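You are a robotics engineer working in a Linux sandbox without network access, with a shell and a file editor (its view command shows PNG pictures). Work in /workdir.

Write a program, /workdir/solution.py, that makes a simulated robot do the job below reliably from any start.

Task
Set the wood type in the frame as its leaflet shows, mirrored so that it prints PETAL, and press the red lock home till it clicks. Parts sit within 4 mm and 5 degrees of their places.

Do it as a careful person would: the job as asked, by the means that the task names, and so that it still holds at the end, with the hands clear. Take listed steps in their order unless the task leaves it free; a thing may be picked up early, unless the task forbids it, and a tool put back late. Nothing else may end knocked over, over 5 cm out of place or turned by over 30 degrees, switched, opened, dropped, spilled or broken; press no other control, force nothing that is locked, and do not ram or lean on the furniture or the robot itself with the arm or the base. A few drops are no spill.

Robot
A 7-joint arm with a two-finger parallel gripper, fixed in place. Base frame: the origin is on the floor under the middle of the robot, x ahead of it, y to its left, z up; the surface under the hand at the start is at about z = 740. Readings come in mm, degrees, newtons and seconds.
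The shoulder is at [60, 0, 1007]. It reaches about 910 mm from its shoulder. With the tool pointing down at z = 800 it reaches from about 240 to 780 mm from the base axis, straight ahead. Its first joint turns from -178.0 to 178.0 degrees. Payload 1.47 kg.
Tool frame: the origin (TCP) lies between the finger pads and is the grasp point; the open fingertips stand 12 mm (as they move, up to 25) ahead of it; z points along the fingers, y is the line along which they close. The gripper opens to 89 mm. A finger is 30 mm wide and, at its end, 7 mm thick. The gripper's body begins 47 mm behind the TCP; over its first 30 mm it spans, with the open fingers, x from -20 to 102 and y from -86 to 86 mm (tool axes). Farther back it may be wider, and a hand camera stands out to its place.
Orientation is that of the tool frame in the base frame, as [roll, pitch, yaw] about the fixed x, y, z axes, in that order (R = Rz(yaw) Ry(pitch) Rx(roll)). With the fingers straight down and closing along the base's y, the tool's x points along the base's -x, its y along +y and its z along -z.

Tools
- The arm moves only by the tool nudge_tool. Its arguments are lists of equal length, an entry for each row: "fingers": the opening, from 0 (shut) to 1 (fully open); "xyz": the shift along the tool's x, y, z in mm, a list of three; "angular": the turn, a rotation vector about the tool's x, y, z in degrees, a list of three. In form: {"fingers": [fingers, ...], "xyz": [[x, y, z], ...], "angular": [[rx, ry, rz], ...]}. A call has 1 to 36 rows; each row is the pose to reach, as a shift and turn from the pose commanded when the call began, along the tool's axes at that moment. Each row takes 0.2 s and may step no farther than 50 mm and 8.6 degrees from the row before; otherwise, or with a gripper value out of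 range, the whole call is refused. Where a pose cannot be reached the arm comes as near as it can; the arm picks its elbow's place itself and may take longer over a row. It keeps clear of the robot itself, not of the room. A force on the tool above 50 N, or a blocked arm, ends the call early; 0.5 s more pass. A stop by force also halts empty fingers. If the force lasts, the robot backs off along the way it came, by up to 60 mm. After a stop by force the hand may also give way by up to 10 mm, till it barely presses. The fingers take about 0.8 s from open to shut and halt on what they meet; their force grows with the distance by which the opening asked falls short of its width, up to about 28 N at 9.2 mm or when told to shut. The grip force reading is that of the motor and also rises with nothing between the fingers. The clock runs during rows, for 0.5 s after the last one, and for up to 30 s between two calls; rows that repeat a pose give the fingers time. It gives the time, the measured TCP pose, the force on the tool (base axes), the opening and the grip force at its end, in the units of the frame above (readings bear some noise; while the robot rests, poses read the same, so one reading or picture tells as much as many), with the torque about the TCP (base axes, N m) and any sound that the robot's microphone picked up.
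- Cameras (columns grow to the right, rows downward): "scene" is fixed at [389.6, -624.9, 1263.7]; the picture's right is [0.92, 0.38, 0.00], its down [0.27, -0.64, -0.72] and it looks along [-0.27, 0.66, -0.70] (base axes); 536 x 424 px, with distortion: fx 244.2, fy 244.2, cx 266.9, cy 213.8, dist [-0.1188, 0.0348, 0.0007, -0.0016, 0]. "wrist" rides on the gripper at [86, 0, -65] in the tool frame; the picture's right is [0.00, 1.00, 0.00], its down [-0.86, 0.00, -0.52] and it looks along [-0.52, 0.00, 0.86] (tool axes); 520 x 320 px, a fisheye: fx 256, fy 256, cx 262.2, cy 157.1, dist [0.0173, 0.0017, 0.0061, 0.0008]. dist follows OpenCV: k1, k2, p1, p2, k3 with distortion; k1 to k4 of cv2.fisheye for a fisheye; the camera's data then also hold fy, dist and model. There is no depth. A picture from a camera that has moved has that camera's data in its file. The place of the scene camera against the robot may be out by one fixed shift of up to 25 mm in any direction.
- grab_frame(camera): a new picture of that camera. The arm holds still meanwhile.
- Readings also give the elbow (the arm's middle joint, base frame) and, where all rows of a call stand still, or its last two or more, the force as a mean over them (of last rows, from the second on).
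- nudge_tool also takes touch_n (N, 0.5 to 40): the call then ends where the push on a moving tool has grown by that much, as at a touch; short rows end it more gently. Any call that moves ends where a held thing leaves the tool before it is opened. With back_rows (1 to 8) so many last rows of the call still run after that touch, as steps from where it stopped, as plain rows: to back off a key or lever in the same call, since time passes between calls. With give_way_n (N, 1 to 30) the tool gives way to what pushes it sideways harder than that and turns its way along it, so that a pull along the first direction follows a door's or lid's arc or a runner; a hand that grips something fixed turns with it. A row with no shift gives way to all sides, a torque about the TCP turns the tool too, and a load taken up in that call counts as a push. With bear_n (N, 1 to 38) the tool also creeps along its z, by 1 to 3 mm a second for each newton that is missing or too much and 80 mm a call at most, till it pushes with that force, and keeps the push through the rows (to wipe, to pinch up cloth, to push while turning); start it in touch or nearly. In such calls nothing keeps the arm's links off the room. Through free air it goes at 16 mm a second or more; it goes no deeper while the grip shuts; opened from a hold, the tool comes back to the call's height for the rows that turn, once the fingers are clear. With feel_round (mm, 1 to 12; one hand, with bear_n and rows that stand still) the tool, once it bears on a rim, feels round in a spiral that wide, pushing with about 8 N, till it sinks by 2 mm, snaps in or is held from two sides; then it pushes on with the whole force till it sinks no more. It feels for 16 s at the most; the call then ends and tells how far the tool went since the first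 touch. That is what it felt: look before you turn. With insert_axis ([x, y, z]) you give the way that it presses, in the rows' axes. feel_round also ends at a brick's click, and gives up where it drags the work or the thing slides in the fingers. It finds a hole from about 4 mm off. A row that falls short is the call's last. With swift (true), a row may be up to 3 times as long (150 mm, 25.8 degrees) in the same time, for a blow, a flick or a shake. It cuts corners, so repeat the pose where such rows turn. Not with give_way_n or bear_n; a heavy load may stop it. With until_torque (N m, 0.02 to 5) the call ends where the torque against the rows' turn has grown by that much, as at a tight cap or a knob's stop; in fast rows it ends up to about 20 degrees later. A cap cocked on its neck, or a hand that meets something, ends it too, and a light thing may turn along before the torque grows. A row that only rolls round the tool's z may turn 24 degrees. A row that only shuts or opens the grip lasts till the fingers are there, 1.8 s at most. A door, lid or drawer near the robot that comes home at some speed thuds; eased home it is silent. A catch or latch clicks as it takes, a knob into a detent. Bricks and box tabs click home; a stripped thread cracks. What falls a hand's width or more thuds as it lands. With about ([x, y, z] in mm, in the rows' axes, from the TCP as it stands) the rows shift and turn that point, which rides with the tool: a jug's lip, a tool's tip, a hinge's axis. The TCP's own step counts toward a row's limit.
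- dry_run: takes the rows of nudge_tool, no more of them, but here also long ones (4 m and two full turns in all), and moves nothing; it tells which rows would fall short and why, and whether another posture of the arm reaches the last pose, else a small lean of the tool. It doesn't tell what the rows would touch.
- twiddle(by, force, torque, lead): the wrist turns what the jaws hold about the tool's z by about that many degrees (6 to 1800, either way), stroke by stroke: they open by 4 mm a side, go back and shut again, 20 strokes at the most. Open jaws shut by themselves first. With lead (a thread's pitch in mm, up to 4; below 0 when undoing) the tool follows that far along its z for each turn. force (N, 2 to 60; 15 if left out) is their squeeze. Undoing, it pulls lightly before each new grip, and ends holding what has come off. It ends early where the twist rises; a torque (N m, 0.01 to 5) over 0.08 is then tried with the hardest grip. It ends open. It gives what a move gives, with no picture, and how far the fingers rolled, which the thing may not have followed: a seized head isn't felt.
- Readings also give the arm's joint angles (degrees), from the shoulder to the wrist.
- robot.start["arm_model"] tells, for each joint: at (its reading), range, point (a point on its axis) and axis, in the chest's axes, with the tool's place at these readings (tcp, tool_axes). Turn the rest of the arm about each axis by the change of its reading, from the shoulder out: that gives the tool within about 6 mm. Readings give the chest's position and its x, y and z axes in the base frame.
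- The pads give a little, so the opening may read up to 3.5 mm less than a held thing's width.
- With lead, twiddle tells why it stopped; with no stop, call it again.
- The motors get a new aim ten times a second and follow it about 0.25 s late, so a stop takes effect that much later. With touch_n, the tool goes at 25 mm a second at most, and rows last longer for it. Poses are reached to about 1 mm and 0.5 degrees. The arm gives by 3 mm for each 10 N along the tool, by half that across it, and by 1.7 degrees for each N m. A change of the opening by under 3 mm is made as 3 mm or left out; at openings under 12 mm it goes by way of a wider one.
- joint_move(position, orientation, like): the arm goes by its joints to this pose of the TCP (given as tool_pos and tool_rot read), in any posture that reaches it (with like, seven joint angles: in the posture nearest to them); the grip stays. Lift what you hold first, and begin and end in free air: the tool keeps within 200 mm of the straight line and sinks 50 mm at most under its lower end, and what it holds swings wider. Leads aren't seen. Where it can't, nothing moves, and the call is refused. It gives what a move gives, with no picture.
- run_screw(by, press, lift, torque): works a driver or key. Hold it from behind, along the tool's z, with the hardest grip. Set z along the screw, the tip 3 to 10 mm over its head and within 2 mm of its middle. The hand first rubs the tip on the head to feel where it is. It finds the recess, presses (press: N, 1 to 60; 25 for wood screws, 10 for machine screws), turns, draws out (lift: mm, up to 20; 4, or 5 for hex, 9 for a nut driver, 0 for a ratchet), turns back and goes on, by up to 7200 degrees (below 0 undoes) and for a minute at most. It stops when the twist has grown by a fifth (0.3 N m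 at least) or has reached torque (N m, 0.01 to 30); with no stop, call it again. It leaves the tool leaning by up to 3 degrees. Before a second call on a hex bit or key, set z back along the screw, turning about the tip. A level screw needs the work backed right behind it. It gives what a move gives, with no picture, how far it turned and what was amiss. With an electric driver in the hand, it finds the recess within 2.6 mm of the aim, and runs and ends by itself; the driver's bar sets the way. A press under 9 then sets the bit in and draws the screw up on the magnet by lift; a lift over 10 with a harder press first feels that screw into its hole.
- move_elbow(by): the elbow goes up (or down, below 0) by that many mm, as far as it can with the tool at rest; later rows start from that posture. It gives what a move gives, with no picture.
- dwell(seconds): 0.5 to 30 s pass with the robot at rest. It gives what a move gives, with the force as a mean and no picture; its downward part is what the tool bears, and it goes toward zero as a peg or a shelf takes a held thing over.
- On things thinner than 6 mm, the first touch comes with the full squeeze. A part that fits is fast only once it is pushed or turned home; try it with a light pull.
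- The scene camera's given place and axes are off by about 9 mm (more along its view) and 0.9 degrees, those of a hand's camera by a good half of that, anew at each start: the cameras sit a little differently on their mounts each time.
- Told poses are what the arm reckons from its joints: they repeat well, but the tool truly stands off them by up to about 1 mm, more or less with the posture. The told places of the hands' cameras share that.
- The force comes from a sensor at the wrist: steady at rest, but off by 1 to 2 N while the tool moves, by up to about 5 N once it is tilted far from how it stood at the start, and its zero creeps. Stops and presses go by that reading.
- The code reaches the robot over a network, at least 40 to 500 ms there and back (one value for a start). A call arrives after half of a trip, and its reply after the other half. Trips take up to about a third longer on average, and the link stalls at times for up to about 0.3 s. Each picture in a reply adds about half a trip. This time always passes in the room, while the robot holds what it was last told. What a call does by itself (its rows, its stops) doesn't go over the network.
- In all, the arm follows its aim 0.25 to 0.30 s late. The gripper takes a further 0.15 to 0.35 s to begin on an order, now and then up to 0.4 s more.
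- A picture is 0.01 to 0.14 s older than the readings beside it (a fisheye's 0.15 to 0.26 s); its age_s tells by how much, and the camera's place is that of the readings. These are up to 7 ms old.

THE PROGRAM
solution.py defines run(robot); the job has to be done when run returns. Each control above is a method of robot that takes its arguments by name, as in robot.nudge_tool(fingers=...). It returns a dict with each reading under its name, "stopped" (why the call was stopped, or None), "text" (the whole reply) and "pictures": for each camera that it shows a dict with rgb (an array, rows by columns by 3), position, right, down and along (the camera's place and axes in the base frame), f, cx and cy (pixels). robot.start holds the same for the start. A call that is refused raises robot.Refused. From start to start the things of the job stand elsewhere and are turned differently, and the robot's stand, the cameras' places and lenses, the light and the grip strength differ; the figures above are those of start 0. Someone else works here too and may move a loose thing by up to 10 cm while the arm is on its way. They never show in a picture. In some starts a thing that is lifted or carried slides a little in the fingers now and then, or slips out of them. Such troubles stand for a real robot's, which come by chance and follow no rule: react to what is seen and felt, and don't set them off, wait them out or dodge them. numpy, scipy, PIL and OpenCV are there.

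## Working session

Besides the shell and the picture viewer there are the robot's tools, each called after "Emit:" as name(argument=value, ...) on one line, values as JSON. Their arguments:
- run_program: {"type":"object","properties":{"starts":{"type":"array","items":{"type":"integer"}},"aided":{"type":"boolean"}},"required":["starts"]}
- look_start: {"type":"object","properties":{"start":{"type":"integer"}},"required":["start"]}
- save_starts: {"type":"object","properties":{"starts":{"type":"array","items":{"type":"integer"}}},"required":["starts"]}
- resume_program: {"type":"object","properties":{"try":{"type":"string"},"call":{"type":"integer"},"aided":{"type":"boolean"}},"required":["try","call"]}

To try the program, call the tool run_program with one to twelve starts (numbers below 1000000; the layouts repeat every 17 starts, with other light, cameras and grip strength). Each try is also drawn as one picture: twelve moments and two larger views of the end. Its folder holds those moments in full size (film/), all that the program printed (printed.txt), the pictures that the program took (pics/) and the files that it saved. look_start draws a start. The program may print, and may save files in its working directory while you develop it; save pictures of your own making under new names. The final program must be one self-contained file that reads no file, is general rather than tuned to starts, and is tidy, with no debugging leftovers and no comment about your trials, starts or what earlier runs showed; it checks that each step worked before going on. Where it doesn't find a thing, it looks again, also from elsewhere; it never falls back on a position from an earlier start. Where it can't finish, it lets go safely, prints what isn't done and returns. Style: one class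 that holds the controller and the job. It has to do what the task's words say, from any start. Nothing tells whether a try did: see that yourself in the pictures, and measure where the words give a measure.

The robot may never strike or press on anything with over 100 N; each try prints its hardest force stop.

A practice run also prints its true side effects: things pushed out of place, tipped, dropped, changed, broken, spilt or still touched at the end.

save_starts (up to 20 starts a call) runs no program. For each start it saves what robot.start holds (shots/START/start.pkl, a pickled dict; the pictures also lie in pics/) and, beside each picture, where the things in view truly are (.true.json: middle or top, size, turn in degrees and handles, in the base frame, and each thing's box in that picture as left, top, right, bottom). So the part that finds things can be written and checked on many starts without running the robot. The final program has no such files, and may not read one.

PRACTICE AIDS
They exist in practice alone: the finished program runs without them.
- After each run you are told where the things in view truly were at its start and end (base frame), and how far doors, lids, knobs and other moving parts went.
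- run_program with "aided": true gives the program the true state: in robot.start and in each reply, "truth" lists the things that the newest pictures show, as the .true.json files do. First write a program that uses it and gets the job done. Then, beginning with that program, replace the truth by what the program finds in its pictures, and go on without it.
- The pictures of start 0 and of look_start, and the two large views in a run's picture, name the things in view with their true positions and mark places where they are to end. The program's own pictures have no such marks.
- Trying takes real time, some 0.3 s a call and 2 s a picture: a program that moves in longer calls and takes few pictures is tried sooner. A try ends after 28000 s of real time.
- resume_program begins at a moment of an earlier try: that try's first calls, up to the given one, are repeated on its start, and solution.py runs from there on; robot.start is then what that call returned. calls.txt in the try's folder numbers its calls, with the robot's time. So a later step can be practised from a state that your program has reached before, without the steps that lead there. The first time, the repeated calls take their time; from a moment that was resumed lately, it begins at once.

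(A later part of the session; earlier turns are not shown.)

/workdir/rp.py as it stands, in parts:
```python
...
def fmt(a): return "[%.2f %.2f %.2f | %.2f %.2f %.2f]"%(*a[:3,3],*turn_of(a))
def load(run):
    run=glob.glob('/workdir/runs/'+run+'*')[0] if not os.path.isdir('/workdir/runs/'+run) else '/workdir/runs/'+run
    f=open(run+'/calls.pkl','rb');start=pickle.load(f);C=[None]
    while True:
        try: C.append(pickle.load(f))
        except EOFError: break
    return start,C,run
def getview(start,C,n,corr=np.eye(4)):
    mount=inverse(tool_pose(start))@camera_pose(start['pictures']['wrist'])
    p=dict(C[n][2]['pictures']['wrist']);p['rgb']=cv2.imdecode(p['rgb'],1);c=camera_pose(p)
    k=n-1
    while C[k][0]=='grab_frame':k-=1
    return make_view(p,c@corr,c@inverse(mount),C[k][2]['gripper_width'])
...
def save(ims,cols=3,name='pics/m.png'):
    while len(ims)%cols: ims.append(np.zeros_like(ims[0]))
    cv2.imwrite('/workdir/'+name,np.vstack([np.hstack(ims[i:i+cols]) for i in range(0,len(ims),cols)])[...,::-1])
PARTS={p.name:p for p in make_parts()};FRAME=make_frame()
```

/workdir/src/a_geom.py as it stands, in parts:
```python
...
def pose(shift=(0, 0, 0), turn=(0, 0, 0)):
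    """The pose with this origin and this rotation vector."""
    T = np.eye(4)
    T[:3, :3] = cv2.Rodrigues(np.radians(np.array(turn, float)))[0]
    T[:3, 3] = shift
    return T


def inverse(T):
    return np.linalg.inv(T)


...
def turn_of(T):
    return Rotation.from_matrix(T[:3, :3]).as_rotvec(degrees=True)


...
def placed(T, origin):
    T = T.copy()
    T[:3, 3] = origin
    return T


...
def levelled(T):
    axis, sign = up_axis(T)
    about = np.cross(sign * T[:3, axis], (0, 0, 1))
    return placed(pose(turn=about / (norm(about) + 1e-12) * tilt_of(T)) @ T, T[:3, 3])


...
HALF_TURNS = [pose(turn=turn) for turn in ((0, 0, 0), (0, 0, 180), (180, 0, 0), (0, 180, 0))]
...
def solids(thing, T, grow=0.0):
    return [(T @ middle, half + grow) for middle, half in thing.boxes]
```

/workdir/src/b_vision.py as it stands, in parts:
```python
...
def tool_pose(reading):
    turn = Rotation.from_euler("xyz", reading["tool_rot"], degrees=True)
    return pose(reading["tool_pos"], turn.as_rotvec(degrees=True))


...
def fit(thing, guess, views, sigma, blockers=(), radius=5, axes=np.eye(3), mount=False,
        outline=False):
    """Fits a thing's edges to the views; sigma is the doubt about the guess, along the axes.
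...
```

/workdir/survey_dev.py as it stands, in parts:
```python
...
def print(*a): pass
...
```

```bash
cd /workdir && cut -c1-220 runs/010_start17/log.txt | tail -90
```

```text
219   444   held 0.87 125 [-0.2 1.1 1.2 | -0.0 0.3 -0.1]
219   444   track 0.96 93 [0.0 -0.1 0.4 | 0.0 0.0 0.1]
220   446   stop stopped in row 8: the force on the tool chang 13.2 0.3 [-0.9, 0.1, 0.6] 34.0
222   448   held 0.84 119 [0.0 0.1 -0.1 | 0.0 0.1 0.1]
222   448   track 0.98 95 [0.0 0.1 0.6 | 0.0 0.0 0.1]
223   450   stop stopped in row 7: the force on the tool chang 13.2 0.3 [-0.5, 0.1, 0.9] 34.0
225   452   held 0.88 126 [0.1 -0.0 -0.0 | 0.1 -0.1 0.1]
225   452   track 0.99 90 [0.0 0.1 0.4 | 0.0 0.0 -0.0]
226   454   stop stopped in row 8: the force on the tool chang 13.3 0.5 [-1.0, 0.3, 1.1] 34.0
228   456   held 0.86 124 [-0.0 0.0 -0.0 | 0.0 0.1 0.0]
228   456   track 0.96 84 [0.0 0.2 0.5 | 0.0 0.0 -0.0]
229   458   stop stopped in row 7: the force on the tool chang 12.8 0.4 [-0.8, 0.1, 0.9] 34.0
232   466   stop stopped in row 9: the force on the tool chang 1.6 0.2 [-0.6, 0.0, 0.3] 34.0
238   477 seen P 2 0.88 323 [389.9 85.0 751.7 | -0.2 0.4 -64.0] up 2+1 tilt 0.4
238   477 PLAN P set w 34.0 open 48.0 lean 0 q [  13.6   -1.5    0.   155.3    0.    26.3 -102.4] 
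241   483   refine [0.1 0.0 0.1 | -0.0 0.0 -0.2]
243   488   grip P 34.0 34.0 23.9 [-0.6, 0.2, 0.2]
246   492   held 0.86 123 [0.0 1.1 0.8 | -0.1 0.7 0.0]
246   492   track 0.89 91 [0.0 -0.3 0.6 | 0.0 0.0 0.0]
247   494   stop stopped in row 7: the force on the tool chang 13.1 0.4 [-1.4, 0.1, 0.6] 34.0
249   496   held 0.89 127 [-0.1 0.0 0.2 | 0.1 -0.1 0.1]
249   496   track 0.98 88 [0.0 0.2 0.4 | 0.0 0.0 -0.0]
250   498   stop stopped in row 7: the force on the tool chang 13.3 0.3 [-1.1, 0.0, 0.5] 34.0
252   500   held 0.87 126 [0.0 -0.0 -0.1 | 0.1 0.1 0.1]
252   500   track 0.98 100 [0.0 -0.2 0.7 | 0.0 0.0 0.0]
253   502   stop stopped in row 8: the force on the tool chang 13.1 0.2 [-1.3, 0.1, 0.5] 34.0
255   504   held 0.88 128 [0.1 0.0 -0.1 | 0.0 0.0 0.1]
255   504   track 0.96 90 [0.0 -0.0 0.4 | 0.0 0.0 0.0]
256   506   stop stopped in row 7: the force on the tool chang 13.1 0.2 [-1.0, 0.4, 0.3] 34.0
257   509   stop stopped in row 11: the held thing left the to 1.3 0.1 [-0.5, 0.1, 0.0] 24.3
257   509 LOST P [390.7  79.3 827.9] ['stopped in row 11: the held thing left the tool; the commanded pose is now the measured one']
261   516 seen P 2 0.87 296 [378.8 87.2 751.6 | 0.2 -0.2 -58.8] up 2+1 tilt 0.2
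261   516 PLAN P set w 34.0 open 48.0 lean 0 q [  14.4   -3.2    0.   157.2    0.    25.9 -106.8] 
264   522   refine [-0.2 0.3 0.1 | 0.0 0.3 0.1]
266   527   grip P 34.0 34.0 24.5 [-0.2, 0.4, 0.0]
269   532   held 0.89 126 [0.4 1.1 1.4 | 0.1 -0.2 -0.6]
269   532   track 0.96 94 [0.0 0.1 0.6 | 0.0 0.0 0.0]
270   534   stop stopped in row 8: the force on the tool chang 12.9 0.2 [-1.1, 0.1, 0.7] 34.0
272   536   held 0.88 124 [-0.1 0.1 0.1 | 0.0 0.0 -0.0]
272   536   track 0.98 98 [0.0 0.0 0.3 | 0.0 0.0 -0.1]
273   538   stop stopped in row 7: the force on the tool chang 13.4 0.3 [-0.8, 0.2, 0.4] 34.0
275   540   held 0.89 126 [-0.0 -0.0 -0.0 | -0.1 0.0 -0.0]
275   540   track 0.99 102 [0.0 -0.2 0.5 | 0.0 0.0 -0.0]
276   542   stop stopped in row 7: the force on the tool chang 13.2 0.2 [-0.7, 0.3, 0.3] 34.0
278   543   held 0.91 129 [0.0 0.0 -0.0 | -0.1 0.2 0.2]
278   543   track 0.98 90 [0.0 0.4 0.4 | 0.0 0.0 0.0]
279   546   stop stopped in row 7: the force on the tool chang 12.4 0.3 [-0.4, 0.4, 0.6] 34.0
280   548   stop stopped in row 11: the held thing left the to 1.2 0.2 [-0.9, 0.4, -0.4] 24.0
280   548 LOST P [390.4  80.5 828.7] ['stopped in row 11: the held thing left the tool; the commanded pose is now the measured one']
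284   556 not seen P 2 False
288   565 seen P 4 0.96 52 [591.9 203.2 769.2 | -67.6 -70.9 -70.2] up 0+1 tilt 1.9
292   574 not seen P 2 False
296   583 not seen P 4 True
319   623 not seen P 11 False
319   623 not seen P 11 True
323   643 not seen P 2 False
328   658 not seen P 4 True
351   703 not seen P 11 False
351   703 seen P 11 0.81 348 [386.3 111.9 756.6 | -81.2 45.4 -46.3] up 1-1 tilt 0.6
355   720 seen P 2 0.79 199 [386.3 112.7 756.9 | -81.7 43.6 -45.2] up 1-1 tilt 1.0
359   730 seen P 4 0.81 426 [386.5 112.6 757.1 | -81.7 44.5 -44.2] up 1-1 tilt 0.2
359   730 PLAN P put [390.   85.  756.9] w 22.0 open 36.0 lean 0 q [ 19.1  -2.2   0.  154.4   0.   27.8 166. ] [ 14.5  -3.    0.  155.4   0.   27.6 166. ]
363   743   refine [-0.4 -0.1 -0.2 | -0.2 -0.2 0.0]
365   748   grip P 22.0 21.9 24.5 [-1.1, 0.0, -0.3]
375   768 seen P 2 0.78 197 [389.5 86.1 756.6 | -80.2 47.9 -48.2] up 1-1 tilt 0.3
379   777 seen P 4 0.8 416 [389.6 86.1 756.8 | -80.8 48.1 -47.6] up 1-1 tilt 0.4
379   777 PLAN P put [390.   85.  751.6] w 22.0 open 36.0 lean 25 q [ 17.8  15.4   0.  129.7  -5.2  59.6  -7.1] [ 53.7  22.6   0.  145.7 -69.8  68.6 167.9]
382   788   refine [0.1 -0.3 0.7 | 0.1 0.7 0.0]
384   793   grip P 22.0 21.9 23.1 [-0.2, -0.1, 0.0]
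386   799   stop stopped in row 19: the held thing left the to 15.5 14.4 [-0.8, -0.4, -0.7] 12.4
386   799 LOST P [369.6  91.7 818.9] ['stopped in row 19: the held thing left the tool; the commanded pose is now the measured one']
390   809 not seen P 2 False
394   818 seen P 4 0.58 49 [557.4 196.8 782.4 | 116.6 -114.8 -20.8] up 2-1 tilt 20.9
398   827 not seen P 2 False
402   837 seen P 4 0.64 47 [539.5 2.3 781.1 | 123.0 63.6 -112.3] up 0-1 tilt 28.4
406   848 not seen P 2 False
410   857 seen P 4 0.78 69 [421.9 -222.3 759.4 | 118.4 -131.8 -9.6] up 2-1 tilt 6.7
414   867 not seen P 2 False
418   876 not seen P 4 True
421   896   stop short 82.6 28.3 [-0.6, 0.2, -0.3] 88.0
422   896   stop short 19.9 0.1 [-0.5, 0.3, -0.3] 88.0
443   928 not seen P 10 False
443   928 seen P 10 0.87 316 [244.7 113.9 751.6 | -108.1 142.8 -0.3] up 2-1 tilt 0.9
464   975   stop short 48.4 4.7 [-0.7, 0.2, -0.4] 88.0
465   975   stop short 20.2 0.5 [-0.9, -0.2, -0.1] 88.0
465   975 seen P 10 0.89 299 [243.7 114.5 751.8 | 106.9 -144.3 -1.4] up 2-1 tilt 1.0
466   979   stop short 95.4 154.6 [-0.7, 0.1, -0.4] 88.0
467   980   stop short 19.3 0.2 [-0.6, -0.1, 0.0] 88.0
489  1016 seen P 10 0.91 332 [244.7 113.8 751.2 | -107.9 143.8 -0.4] up 2-1 tilt 0.3
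490  1020 END cpu 102
```

```bash
cd /workdir && cut -c1-200 runs/010_start17/log.txt | head -175 | grep -v "not seen"
```

```text
 23    34 leaflet 0.81 [704.0 -20.0 742.0 | 0.0 0.0 -86.0]
 23    34 frame 0.66 [550.0 -32.0 755.0 | 0.0 0.0 90.0]
 35    59 frame 0.68 [546.0 -28.0 755.0 | 0.0 0.0 90.0]
 35    59 rough 6 0.69 [545.3 -33.1 738.3 | 0.1 -0.1 -87.4] [-1.9 -1.2 -8.3 | -0.3 0.4 -0.1]
 38    68   stop stopped in row 8: the force on the tool chang 6.8 0.3 [0.0, -0.4, 0.1] 0.0
 39    69 floor 749.9000000000001 [-2.3, -0.2, 4.2]
 40    70 calib 0.81 [545.3 -33.3 739.9 | -0.0 0.0 -87.4] [-1.3 1.0 -8.3 | 0.2 0.3 -0.0]
 40    70 leaflet 0.81 [704.0 -24.0 741.9 | 0.0 0.0 -86.0]
 40    70 seen bar 11 0.77 480 [609.8 -293.5 754.6 | -2.1 -1.0 89.7] up 2+1 tilt 2.1
 40    70 seen fern 11 0.92 191 [519.8 -293.6 756.5 | 2.1 -0.5 -91.3] up 2+1 tilt 2.0
 40    70 seen L 11 0.76 396 [415.0 -110.9 751.5 | -2.1 1.5 20.7] up 2+1 tilt 2.6
 40    70 seen A 11 0.86 526 [596.2 305.3 756.6 | 1.1 0.2 -45.7] up 2+1 tilt 1.1
 40    70 seen T 11 0.76 368 [532.9 162.3 757.5 | 1.5 -0.9 135.3] up 2+1 tilt 1.3
 40    70 seen E 11 0.77 393 [654.0 -86.5 751.2 | 2.1 -1.7 59.0] up 2+1 tilt 2.6
 40    70 seen P 11 0.82 366 [528.3 241.0 757.1 | 0.6 -0.1 -89.6] up 2+1 tilt 0.5
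 40    70 seen tulip 11 0.85 364 [613.9 208.5 756.7 | -0.1 0.7 -89.2] up 2+1 tilt 0.7
 40    70 seen lock 11 0.75 171 [416.0 -249.8 748.1 | -76.8 65.9 73.8] up 0-1 tilt 1.9
 44    91 seen bar 2 0.75 280 [610.0 -292.7 752.8 | -0.0 -0.6 90.1] up 2+1 tilt 0.5
 44    91 PLAN bar set w 14.0 open 28.0 lean 0 q [ -26.4   40.4    0.    91.1    0.    48.4 -116.5] 
 47    98   refine [-0.8 -0.3 0.2 | 0.0 -0.2 -0.1]
 49   103   grip bar 14.0 14.0 21.3 [0.4, -0.2, 0.6]
 52   108   held 0.7 80 [4.1 -1.1 3.5 | 0.1 -4.0 -0.3]
 52   108   track 0.84 207 [-2.5 0.4 0.5 | -0.0 0.0 0.0]
 54   112   held 0.66 74 [-0.9 -0.0 -0.5 | -0.0 3.4 0.3]
 54   112   track 0.74 148 [1.1 -0.1 0.7 | -0.0 0.1 -0.1]
 55   115   stop stopped in row 11: the force on the tool chan 5.8 0.2 [-0.2, -0.2, 0.3] 14.0
 55   115   down 6.1 [-0.2, -0.2, 0.3]
 57   116   held 0.68 76 [0.2 -0.0 1.3 | 0.0 -1.7 -0.2]
 57   116   track 0.84 207 [-1.5 0.1 0.5 | -0.0 0.0 0.1]
 59   120   held 0.73 80 [-1.1 0.1 -0.7 | -0.0 2.4 0.2]
 59   120   track 0.8 205 [0.2 -0.1 0.7 | -0.0 -0.0 -0.0]
 60   124   down 0.8 [-0.6, -0.8, 3.5]
 61   126   slid [0.0 0.2 -1.4 | -0.0 0.1 0.0] [-0.9, 0.0, 3.0]
 67   138 seen bar 2 0.96 263 [563.1 -31.5 757.7 | -0.6 -1.0 92.7] up 2+1 tilt 1.0
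 67   138   track 0.77 538 [2.8 -0.3 0.1 | -0.2 0.1 -0.0]
 67   138   offset bar [-1.1 -0.3 -0.3 | 0.2 -0.1 0.1]
 71   147 seen fern 2 0.94 325 [520.2 -293.4 757.7 | -0.1 0.1 -89.8] up 2+1 tilt 0.1
 71   147 PLAN fern set w 34.0 open 48.0 lean 0 q [ -32.6   28.4    0.   110.2    0.    41.4 -122.9] 
 74   151   refine [-0.2 0.2 0.3 | -0.0 0.1 -0.2]
 76   156   grip fern 34.0 34.0 23.4 [-0.1, 0.1, 0.7]
 79   162   held 0.79 129 [1.1 1.0 -0.2 | -0.1 0.2 -0.0]
 79   162   track 0.86 207 [0.2 0.5 -0.1 | -0.0 0.1 0.0]
 81   165   held 0.81 133 [-0.2 0.1 0.2 | 0.1 0.2 -0.1]
 81   165   track 0.74 118 [0.1 -0.2 0.3 | -0.0 0.0 -0.1]
 82   169   down 0.5 [-0.6, 0.0, 0.1]
 83   171   slid [-0.1 0.1 -0.6 | -0.0 0.1 -0.0] [0.9, -0.1, 0.3]
 89   183 seen fern 2 0.98 309 [534.0 45.8 761.9 | -0.9 -0.1 -87.5] up 2+1 tilt 0.8
 89   183   track 0.77 368 [-0.3 -0.1 -0.3 | -0.0 0.0 0.0]
 89   183   offset fern [-0.4 -0.8 0.6 | 0.0 -0.0 -0.0]
 93   191 seen L 2 0.92 273 [415.6 -110.0 752.0 | 0.2 -0.5 21.4] up 2+1 tilt 0.5
 93   191 PLAN L set w 34.0 open 48.0 lean 0 q [-16.5   4.1   0.  148.1   0.   27.7 -37.9] 
 96   195   refine [-0.1 0.1 0.1 | 0.0 -0.3 -0.2]
 98   200   grip L 34.0 34.0 26.2 [-0.1, -0.2, 0.6]
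101   206   held 0.98 130 [-0.4 -1.1 -0.0 | 0.1 -0.4 -0.2]
101   206   track 0.95 122 [0.0 -0.0 0.7 | 0.0 0.0 0.0]
103   210   held 0.96 127 [0.1 -0.0 0.2 | -0.0 -0.0 -0.1]
103   210   track 0.92 107 [1.0 -0.3 0.7 | 0.0 -0.0 0.0]
104   214   down 0.4 [-0.3, 0.0, 0.4]
105   216   slid [0.0 -0.1 -0.5 | -0.1 -0.0 0.1] [-0.2, -0.6, 0.6]
111   227 seen L 2 0.93 213 [536.9 21.2 762.0 | -0.5 0.3 -87.3] up 2+1 tilt 0.5
111   227   track 0.71 409 [-0.3 0.2 0.5 | -0.0 0.0 0.1]
111   227   offset L [-1.0 1.2 -0.1 | 0.0 -0.0 0.1]
115   236 seen A 2 0.91 389 [596.0 304.8 758.0 | -0.3 -0.2 -45.2] up 2+1 tilt 0.3
115   236 PLAN A set w 34.0 open 48.0 lean 0 q [29.4 40.3  0.  89.8  0.  49.8 74.5] 
118   242   refine [-0.0 -0.2 0.2 | -0.0 0.1 -0.3]
120   246   grip A 34.0 34.0 23.8 [-0.1, -0.3, 0.9]
123   252   held 0.92 157 [1.6 -1.1 0.5 | -0.1 -1.4 -0.1]
123   252   track 0.94 121 [-0.0 0.3 0.7 | 0.0 -0.0 -0.2]
125   255   held 0.93 158 [0.1 -0.0 -0.0 | -0.1 -0.4 0.1]
125   255   track 0.93 104 [0.1 -0.3 0.7 | 0.0 -0.0 0.1]
126   259   down 0.5 [0.0, -0.4, 0.2]
127   261   slid [0.1 -0.1 -0.7 | 0.0 0.1 0.0] [0.4, -2.3, -0.3]
133   272 seen A 2 0.93 291 [537.8 -1.6 761.8 | -0.3 0.4 -87.7] up 2+1 tilt 0.4
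133   272   track 0.67 398 [0.0 -0.2 0.1 | 0.0 0.1 0.1]
133   272   offset A [-1.3 1.3 0.1 | -0.0 -0.1 -0.3]
137   280 seen T 2 0.9 290 [532.8 162.3 757.8 | -0.8 1.4 137.5] up 2+1 tilt 1.2
137   280 PLAN T set w 34.0 open 48.0 lean 0 q [ 19.4  21.    0.  122.1   0.   36.9  61.9] 
140   285   refine [-0.0 -0.3 0.1 | 0.0 0.0 -0.2]
142   290   grip T 34.0 34.0 24.1 [-0.3, -0.1, 0.2]
145   297   held 0.93 136 [-0.4 1.1 -0.2 | -0.1 0.3 0.1]
145   297   track 0.76 178 [-1.8 0.2 1.0 | -0.0 -0.0 -0.2]
147   300   held 0.81 119 [0.0 0.0 -0.1 | -0.0 0.1 0.1]
147   300   track 0.8 150 [0.3 -0.0 0.6 | 0.0 0.1 0.1]
148   304   down 0.4 [-0.3, 0.1, 0.0]
149   306   slid [-0.3 0.2 -0.4 | -0.0 -0.0 -0.0] [-0.3, -1.8, -0.1]
155   318 seen T 2 0.94 277 [537.1 -27.3 762.1 | -0.3 -0.1 -87.1] up 2+1 tilt 0.3
155   318   track 0.61 347 [0.5 -0.4 -0.1 | -0.0 -0.0 0.2]
155   318   offset T [-0.1 -0.4 0.6 | 0.0 0.0 0.2]
159   326 seen E 2 0.8 281 [653.8 -87.3 752.0 | -0.9 0.3 59.4] up 2+1 tilt 0.9
159   326   track 0.65 331 [-0.0 -0.5 -0.1 | -0.1 -0.0 -0.1]
159   326 PLAN E set w 34.0 open 48.0 lean 0 q [ -7.8  38.2   0.   94.6   0.   47.2 112.8] 
162   331   refine [-0.0 0.1 0.2 | -0.1 0.1 -0.2]
164   336   grip E 34.0 34.0 23.4 [-0.4, 0.2, 0.7]
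168   346   held 0.78 116 [-1.7 1.1 0.9 | -0.0 0.3 -0.1]
168   346   track 0.68 119 [-0.7 0.9 0.7 | -0.0 0.0 -0.1]
170   349   held 0.69 101 [0.7 0.1 -0.5 | 0.0 -1.1 0.1]
170   349   track 0.85 172 [0.6 -0.1 0.6 | -0.0 0.1 0.0]
171   353   down 0.4 [-0.5, -0.3, 1.1]
172   355   slid [-0.2 0.2 -0.6 | -0.1 -0.1 -0.0] [1.8, -0.9, 0.2]
178   367 seen E 2 0.81 232 [538.0 -49.6 761.7 | -1.3 -0.6 -87.0] up 2+1 tilt 1.3
178   367   track 0.61 379 [0.3 0.1 0.3 | -0.0 0.1 -0.0]
178   367   offset E [0.1 -1.0 -0.1 | 0.0 -0.1 0.4]
182   376 seen P 2 0.89 284 [528.2 241.4 757.8 | -0.2 -0.3 -88.6] up 2+1 tilt 0.3
182   376 PLAN P set w 34.0 open 48.0 lean 0 q [ 26.8  25.    0.  115.8   0.   39.2 115.3] 
185   380   refine [0.2 0.0 0.2 | 0.0 -0.3 -0.1]
187   385   grip P 34.0 34.0 25.2 [-0.4, 0.1, 0.4]
190   391   held 0.95 137 [1.9 -1.2 0.8 | 0.5 -0.5 0.4]
190   391   track 0.78 148 [0.6 -0.1 0.4 | 0.0 -0.1 -0.1]
192   394   held 0.99 143 [0.0 -0.0 0.1 | 0.1 -0.3 -0.1]
192   394   track 0.71 148 [-1.3 0.0 0.8 | 0.0 -0.1 0.0]
193   397   stop stopped in row 10: the force on the tool chan 6.6 0.3 [-1.1, -0.7, 0.0] 34.0
193   397   down 6.9 [-1.1, -0.7, 0.0]
195   398   held 0.95 136 [-0.2 0.0 -0.2 | 0.1 0.5 0.1]
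195   398   track 0.74 138 [0.4 -0.0 0.3 | 0.0 -0.1 -0.0]
196   401   stop stopped in row 8: the force on the tool chang 13.1 0.2 [-0.5, -0.2, 0.9] 34.0
198   402   held 0.93 134 [0.1 0.0 0.0 | 0.1 -0.2 0.0]
198   402   track 0.79 150 [1.1 -0.1 0.4 | 0.0 -0.1 0.0]
199   405   stop stopped in row 7: the force on the tool chang 12.9 0.3 [-0.7, -0.2, 1.2] 34.0
201   406   held 0.95 137 [-0.0 0.0 -0.0 | -0.0 -0.0 -0.0]
201   406   track 0.78 155 [0.0 0.0 0.4 | 0.0 -0.1 -0.0]
202   409   stop stopped in row 8: the force on the tool chang 13.0 0.4 [-0.7, -0.2, 1.3] 34.0
205   417   stop stopped in row 8: the force on the tool chang 1.6 0.2 [-0.5, 0.0, 0.7] 34.0
211   428 seen P 2 0.82 304 [391.0 88.1 752.1 | 0.2 -0.2 -64.6] up 2+1 tilt 0.2
211   428 PLAN P set w 34.0 open 48.0 lean 0 q [  14.    -1.3    0.   154.9    0.    26.4 -101.4] 
214   434   refine [0.1 0.1 0.1 | 0.0 0.1 0.2]
216   439   grip P 34.0 34.0 25.6 [-0.7, 0.2, 0.5]
219   444   held 0.87 125 [-0.2 1.1 1.2 | -0.0 0.3 -0.1]
219   444   track 0.96 93 [0.0 -0.1 0.4 | 0.0 0.0 0.1]
220   446   stop stopped in row 8: the force on the tool chang 13.2 0.3 [-0.9, 0.1, 0.6] 34.0
222   448   held 0.84 119 [0.0 0.1 -0.1 | 0.0 0.1 0.1]
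222   448   track 0.98 95 [0.0 0.1 0.6 | 0.0 0.0 0.1]
223   450   stop stopped in row 7: the force on the tool chang 13.2 0.3 [-0.5, 0.1, 0.9] 34.0
225   452   held 0.88 126 [0.1 -0.0 -0.0 | 0.1 -0.1 0.1]
225   452   track 0.99 90 [0.0 0.1 0.4 | 0.0 0.0 -0.0]
226   454   stop stopped in row 8: the force on the tool chang 13.3 0.5 [-1.0, 0.3, 1.1] 34.0
228   456   held 0.86 124 [-0.0 0.0 -0.0 | 0.0 0.1 0.0]
228   456   track 0.96 84 [0.0 0.2 0.5 | 0.0 0.0 -0.0]
229   458   stop stopped in row 7: the force on the tool chang 12.8 0.4 [-0.8, 0.1, 0.9] 34.0
232   466   stop stopped in row 9: the force on the tool chang 1.6 0.2 [-0.6, 0.0, 0.3] 34.0
238   477 seen P 2 0.88 323 [389.9 85.0 751.7 | -0.2 0.4 -64.0] up 2+1 tilt 0.4
238   477 PLAN P set w 34.0 open 48.0 lean 0 q [  13.6   -1.5    0.   155.3    0.    26.3 -102.4] 
241   483   refine [0.1 0.0 0.1 | -0.0 0.0 -0.2]
243   488   grip P 34.0 34.0 23.9 [-0.6, 0.2, 0.2]
246   492   held 0.86 123 [0.0 1.1 0.8 | -0.1 0.7 0.0]
246   492   track 0.89 91 [0.0 -0.3 0.6 | 0.0 0.0 0.0]
247   494   stop stopped in row 7: the force on the tool chang 13.1 0.4 [-1.4, 0.1, 0.6] 34.0
249   496   held 0.89 127 [-0.1 0.0 0.2 | 0.1 -0.1 0.1]
249   496   track 0.98 88 [0.0 0.2 0.4 | 0.0 0.0 -0.0]
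250   498   stop stopped in row 7: the force on the tool chang 13.3 0.3 [-1.1, 0.0, 0.5] 34.0
252   500   held 0.87 126 [0.0 -0.0 -0.1 | 0.1 0.1 0.1]
252   500   track 0.98 100 [0.0 -0.2 0.7 | 0.0 0.0 0.0]
253   502   stop stopped in row 8: the force on the tool chang 13.1 0.2 [-1.3, 0.1, 0.5] 34.0
255   504   held 0.88 128 [0.1 0.0 -0.1 | 0.0 0.0 0.1]
255   504   track 0.96 90 [0.0 -0.0 0.4 | 0.0 0.0 0.0]
256   506   stop stopped in row 7: the force on the tool chang 13.1 0.2 [-1.0, 0.4, 0.3] 34.0
257   509   stop stopped in row 11: the held thing left the to 1.3 0.1 [-0.5, 0.1, 0.0] 24.3
257   509 LOST P [390.7  79.3 827.9] ['stopped in row 11: the held thing left the tool; the commanded pose is now the measured one']
261   516 seen P 2 0.87 296 [378.8 87.2 751.6 | 0.2 -0.2 -58.8] up 2+1 tilt 0.2
261   516 PLAN P set w 34.0 open 48.0 lean 0 q [  14.4   -3.2    0.   157.2    0.    25.9 -106.8] 
264   522   refine [-0.2 0.3 0.1 | 0.0 0.3 0.1]
266   527   grip P 34.0 34.0 24.5 [-0.2, 0.4, 0.0]
269   532   held 0.89 126 [0.4 1.1 1.4 | 0.1 -0.2 -0.6]
269   532   track 0.96 94 [0.0 0.1 0.6 | 0.0 0.0 0.0]
270   534   stop stopped in row 8: the force on the tool chang 12.9 0.2 [-1.1, 0.1, 0.7] 34.0
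272   536   held 0.88 124 [-0.1 0.1 0.1 | 0.0 0.0 -0.0]
272   536   track 0.98 98 [0.0 0.0 0.3 | 0.0 0.0 -0.1]
273   538   stop stopped in row 7: the force on the tool chang 13.4 0.3 [-0.8, 0.2, 0.4] 34.0
275   540   held 0.89 126 [-0.0 -0.0 -0.0 | -0.1 0.0 -0.0]
275   540   track 0.99 102 [0.0 -0.2 0.5 | 0.0 0.0 -0.0]
276   542   stop stopped in row 7: the force on the tool chang 13.2 0.2 [-0.7, 0.3, 0.3] 34.0
278   543   held 0.91 129 [0.0 0.0 -0.0 | -0.1 0.2 0.2]
278   543   track 0.98 90 [0.0 0.4 0.4 | 0.0 0.0 0.0]
279   546   stop stopped in row 7: the force on the tool chang 12.4 0.3 [-0.4, 0.4, 0.6] 34.0
280   548   stop stopped in row 11: the held thing left the to 1.2 0.2 [-0.9, 0.4, -0.4] 24.0
280   548 LOST P [390.4  80.5 828.7] ['stopped in row 11: the held thing left the tool; the commanded pose is now the measured one']
```

View /workdir/runs/010_start22/film.png

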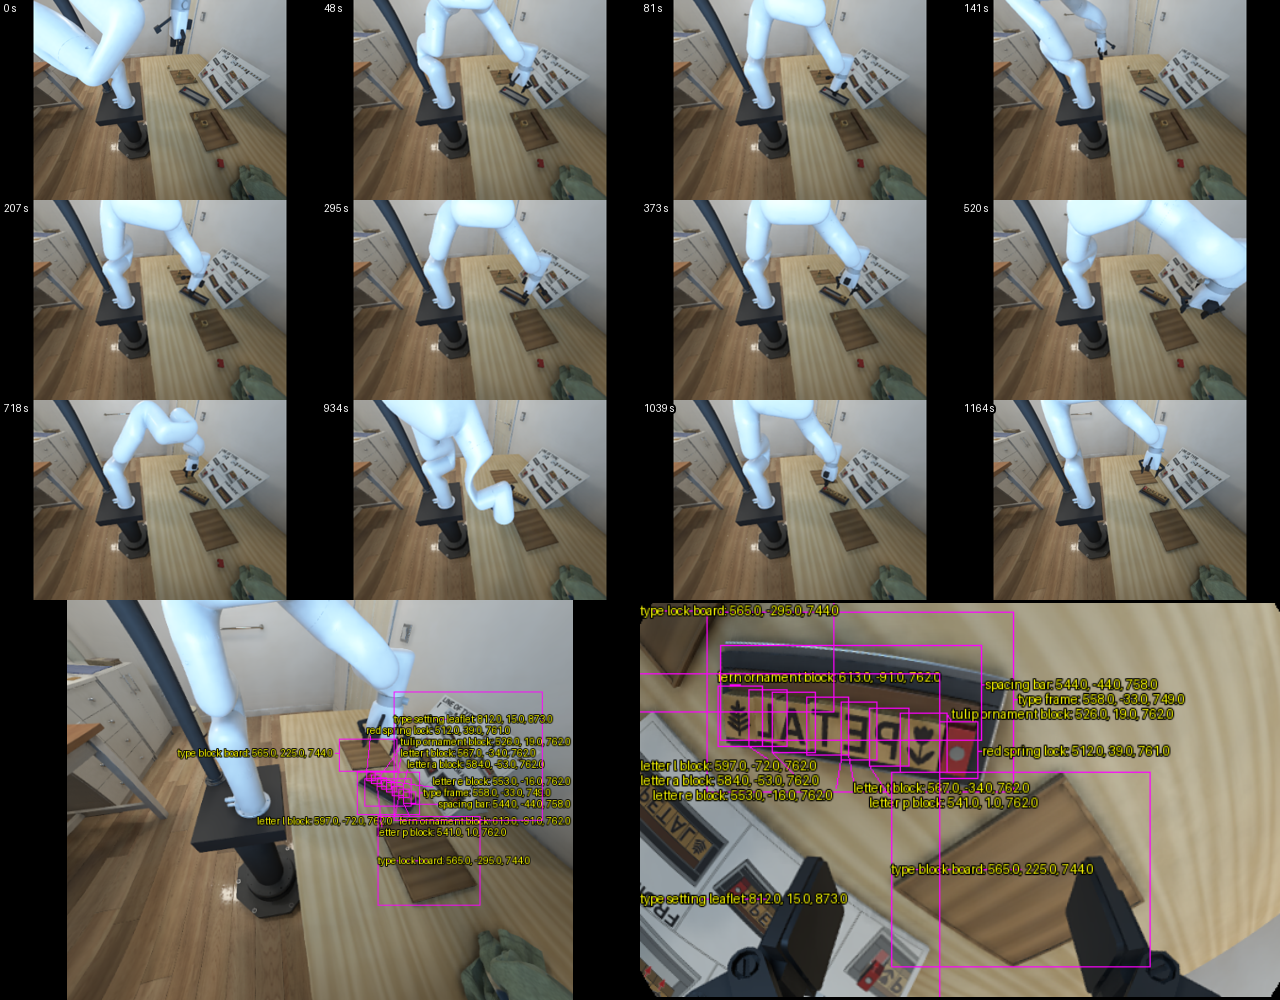

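```bash
cd /workdir && cat > t12.py <<'E'
from rp import *
import re
def parse(s):
    v=[float(x) for x in re.findall(r'-?\d+\.\d+',s)];return pose(v[:3],v[3:6])
for name in sys.argv[1:]:
    s,C,run=load(name);log=open(run+'/log.txt').read().split('\n')
    cal=[l for l in log if ' calib ' in l][-1];a,b=re.findall(r'\[.*?\]',cal);F=parse(a);corr=parse(b)
    fits=pickle.load(open(run+'/fits.pkl','rb'))
    for i,l in enumerate(log):
        if '  track' in l: F=levelled(placed(F,(*F[:2,3],740)))@parse(re.findall(r'\[.*?\]',l)[0])
        if '  down' in l:
            n=int(l.split()[0]);f=[f for f in fits if f[0]==n-1][-1];P=PARTS[f[1]]
            v=getview(s,C,n-1,corr)
            r=fit(FRAME,F,[v],(2,2,.4,.1,.1,1),solids(P,f[2],1.5),3);F=r.pose
            g=inverse(v.tool)@f[2]
            end=tool_pose(C[n][2])@g
            o=inverse(F@P.slot)@end
            if abs(turn_of(o)[2])>90:o=o@HALF_TURNS[1]
            cmd=C[n][1]['xyz'][-1]
            print(n,f[1],'end',fmt(o),'in tool',g[:3,3],'cam x dir',(inverse(F)@v.tool)[0,0].round(0),l.split('down')[1],'cmd',np.round(cmd,1),'moved',(inverse(v.tool)@tool_pose(C[n][2]))[:3,3])
E
python3 t12.py 010_start22 010_start17
```

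```text
78 bar end [1.11 -5.17 7.14 | -0.17 0.25 -0.22] in tool [-16.23   0.86  24.65] cam x dir 1.0  7.1 [-1.0, 0.8, 1.1] cmd [ 0.4  0.1 10.4] moved [1.09 0.23 3.58]
83 bar end [-0.30 -4.81 2.61 | 0.24 0.03 -0.20] in tool [-16.35   0.88  24.57] cam x dir 1.0  2.6 [-0.3, 0.8, 0.6] cmd [-0.3  0.3 10.8] moved [-0.39  0.39  8.68]
88 bar end [-0.23 -5.52 2.09 | -0.06 0.04 -0.29] in tool [-16.17   0.84  24.63] cam x dir 1.0  0.8 [0.2, 0.1, 3.2] cmd [ 0.6  0.3 10.3] moved [-0.93  0.98  8.47]
125 fern end [2.01 0.58 6.95 | -0.26 -0.01 0.05] in tool [ 1.74  1.1  29.98] cam x dir -1.0  6.9 [-0.1, -0.4, 0.8] cmd [-0.   2.2 10.9] moved [0.32 4.4  4.1 ]
130 fern end [2.23 -0.68 8.42 | 0.17 0.01 -0.13] in tool [ 1.63  1.12 30.07] cam x dir -1.0  8.4 [0.1, -0.3, 0.5] cmd [-0.2  1.8 10.4] moved [0.13 3.74 2.31]
135 fern end [2.88 1.34 1.35 | -0.22 0.06 0.12] in tool [ 1.62  1.16 30.07] cam x dir -1.0  1.3 [-0.6, -0.7, 0.8] cmd [ 0.6  2.9 10.5] moved [0.35 5.47 9.63]
157 L end [2.95 0.11 0.98 | 0.12 0.29 0.11] in tool [-7.78  1.04 29.21] cam x dir 1.0  0.5 [0.8, -0.2, 0.3] cmd [ 0.6 -2.2 10.8] moved [ 0.35 -1.9  10.45]
179 A end [2.17 0.75 5.55 | -0.02 -0.28 0.29] in tool [ 1.46  0.98 30.47] cam x dir -1.0  5.6 [-0.1, -0.2, 0.7] cmd [0.5 2.4 9.8] moved [0.55 4.77 4.33]
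184 A end [2.43 -0.84 8.45 | 0.25 0.38 -0.16] in tool [ 2.25  1.09 29.86] cam x dir -1.0  8.4 [0.2, -0.1, 0.3] cmd [ 0.3  1.7 10.2] moved [0.31 3.3  1.72]
189 A end [3.05 0.95 0.41 | -0.19 -0.14 -0.05] in tool [ 1.98  1.09 30.02] cam x dir -1.0  0.3 [0.0, -0.1, 1.1] cmd [ 0.5  3.  10. ] moved [-0.39  4.68  9.73]
211 T end [2.18 0.68 0.91 | 0.02 -0.15 -0.19] in tool [-3.51  1.13 28.34] cam x dir 1.0  0.5 [1.0, -0.2, 2.6] cmd [ 0.2 -2.6 10.6] moved [-1.14 -2.87  9.87]
256 E end [2.21 0.22 0.60 | -0.07 -0.21 0.11] in tool [-6.49  1.06 29.43] cam x dir 1.0  0.4 [0.8, -0.1, 1.7] cmd [ 0.6 -2.2 10.9] moved [-0.52 -2.17 10.58]
274 E end [2.61 -0.15 1.05 | 0.28 0.05 -0.30] in tool [-5.69  1.08 29.26] cam x dir 1.0  0.5 [0.4, -0.7, 1.4] cmd [ 0.5 -2.1 10.2] moved [-0.1  -1.17  9.51]
296 P end [2.29 0.82 0.75 | 0.10 -0.10 0.16] in tool [ 4.26  0.92 30.28] cam x dir -1.0  0.4 [-2.0, -1.8, 1.5] cmd [-0.4  2.2 10.6] moved [-0.57  4.56  9.76]
318 tulip end [1.84 0.11 7.09 | 0.02 -0.05 0.14] in tool [ 2.69  1.02 28.26] cam x dir -1.0  7.0 [0.5, -1.1, 0.0] cmd [-0.9  2.  11.4] moved [-0.66  3.28  4.43]
323 tulip end [1.96 -0.93 8.06 | -0.28 -0.21 -0.22] in tool [ 2.78  1.08 28.26] cam x dir -1.0  8.2 [0.5, -1.1, 0.3] cmd [-0.6  1.6 11. ] moved [-0.22  2.4   3.19]
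328 tulip end [2.32 1.33 1.20 | 0.23 0.04 -0.07] in tool [ 2.84  1.15 28.07] cam x dir -1.0  1.2 [1.0, -1.1, 0.4] cmd [-0.9  3.  11.5] moved [-1.33  4.75 10.18]
346 tulip end [2.04 -0.27 7.31 | 0.05 0.10 -0.14] in tool [ 2.92  0.92 30.57] cam x dir -1.0  7.3 [0.6, -1.1, 0.1] cmd [-0.6  2.2 11.2] moved [-1.15  3.41  4.05]
351 tulip end [2.00 -0.01 7.12 | -0.05 -0.14 0.10] in tool [ 3.2   0.94 30.26] cam x dir -1.0  7.2 [0.4, -1.0, -0.2] cmd [-0.6  1.3 10.9] moved [-0.34  3.5   3.8 ]
356 tulip end [2.36 1.18 1.05 | 0.06 -0.12 0.09] in tool [ 3.94  1.06 29.97] cam x dir -1.0  0.5 [-1.0, -3.0, 0.5] cmd [ 0.4  2.8 11. ] moved [ 0.42  5.36 10.05]
419 lock end [0.06 0.62 1.93 | 0.04 -0.31 0.12] in tool [-8.13  1.04 29.99] cam x dir 1.0  0.8 [0.7, -1.6, 1.7] cmd [ 0.6 -2.3 10.4] moved [-0.74 -2.1   8.87]
436 lock end [1.21 -0.37 1.74 | 0.02 -0.15 0.16] in tool [-6.08  1.   29.82] cam x dir 1.0  1.9 [0.6, -0.6, 0.3] cmd [ 1.8 -2.4 10.3] moved [ 1.97 -1.57  8.84]
55 bar end [-0.25 -5.58 6.17 | 0.09 -0.18 -0.08] in tool [-16.84   1.12  24.3 ] cam x dir -1.0  6.1 [-0.2, -0.2, 0.3] cmd [-1.   0.2  9. ] moved [-1.45  1.57  2.96]
60 bar end [-0.14 -5.06 1.89 | -0.01 0.43 0.04] in tool [-17.66   1.1   23.7 ] cam x dir -1.0  0.8 [-0.6, -0.8, 3.5] cmd [0.9 0.  9.1] moved [-0.42  0.9   7.1 ]
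82 fern end [2.71 0.33 0.75 | 0.01 0.31 0.03] in tool [ 0.63  1.1  30.09] cam x dir -1.0  0.5 [-0.6, 0.0, 0.1] cmd [-0.2  2.2 10.9] moved [-1.48  3.44 10.91]
104 L end [2.84 0.33 0.39 | -0.16 0.02 -0.26] in tool [-7.28  1.18 29.92] cam x dir 1.0  0.4 [-0.3, 0.0, 0.4] cmd [ 1.  -1.9 11. ] moved [ 2.73 -1.25 10.78]
126 A end [2.76 0.12 0.74 | 0.07 0.12 -0.28] in tool [-1.34  1.08 29.58] cam x dir 1.0  0.5 [0.0, -0.4, 0.2] cmd [ 0.7 -1.7 11.1] moved [ 2.44 -0.72 10.95]
148 T end [3.34 0.54 0.35 | 0.04 -0.01 -0.00] in tool [ 4.86  1.18 30.36] cam x dir -1.0  0.4 [-0.3, 0.1, 0.0] cmd [-0.3  2.  11.1] moved [-1.81  3.52 10.81]
171 E end [2.90 0.26 0.56 | -0.01 -0.24 0.08] in tool [ 7.56  1.15 29.63] cam x dir -1.0  0.4 [-0.5, -0.3, 1.1] cmd [-0.4  1.9 10.6] moved [-1.43  3.03  9.91]
193 P end [2.82 -0.06 6.87 | 0.14 -0.09 0.06] in tool [-3.51  1.23 29.18] cam x dir 1.0  6.9 [-1.1, -0.7, 0.0] cmd [-1.1 -2.2 10.4] moved [ 0.5  -0.08  3.53]
```

```bash
cd /workdir && cat > t13.py <<'E'
from rp import *
s,C,run=load('010_start17')
ims=[]
for n in (178,190,192,195,198,219):
    v=getview(s,C,n);ims.append(np.clip(v.image*1.2,0,255).astype(np.uint8))
save(ims,2)
E
python3 t13.py
```

```text
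(no output)
```

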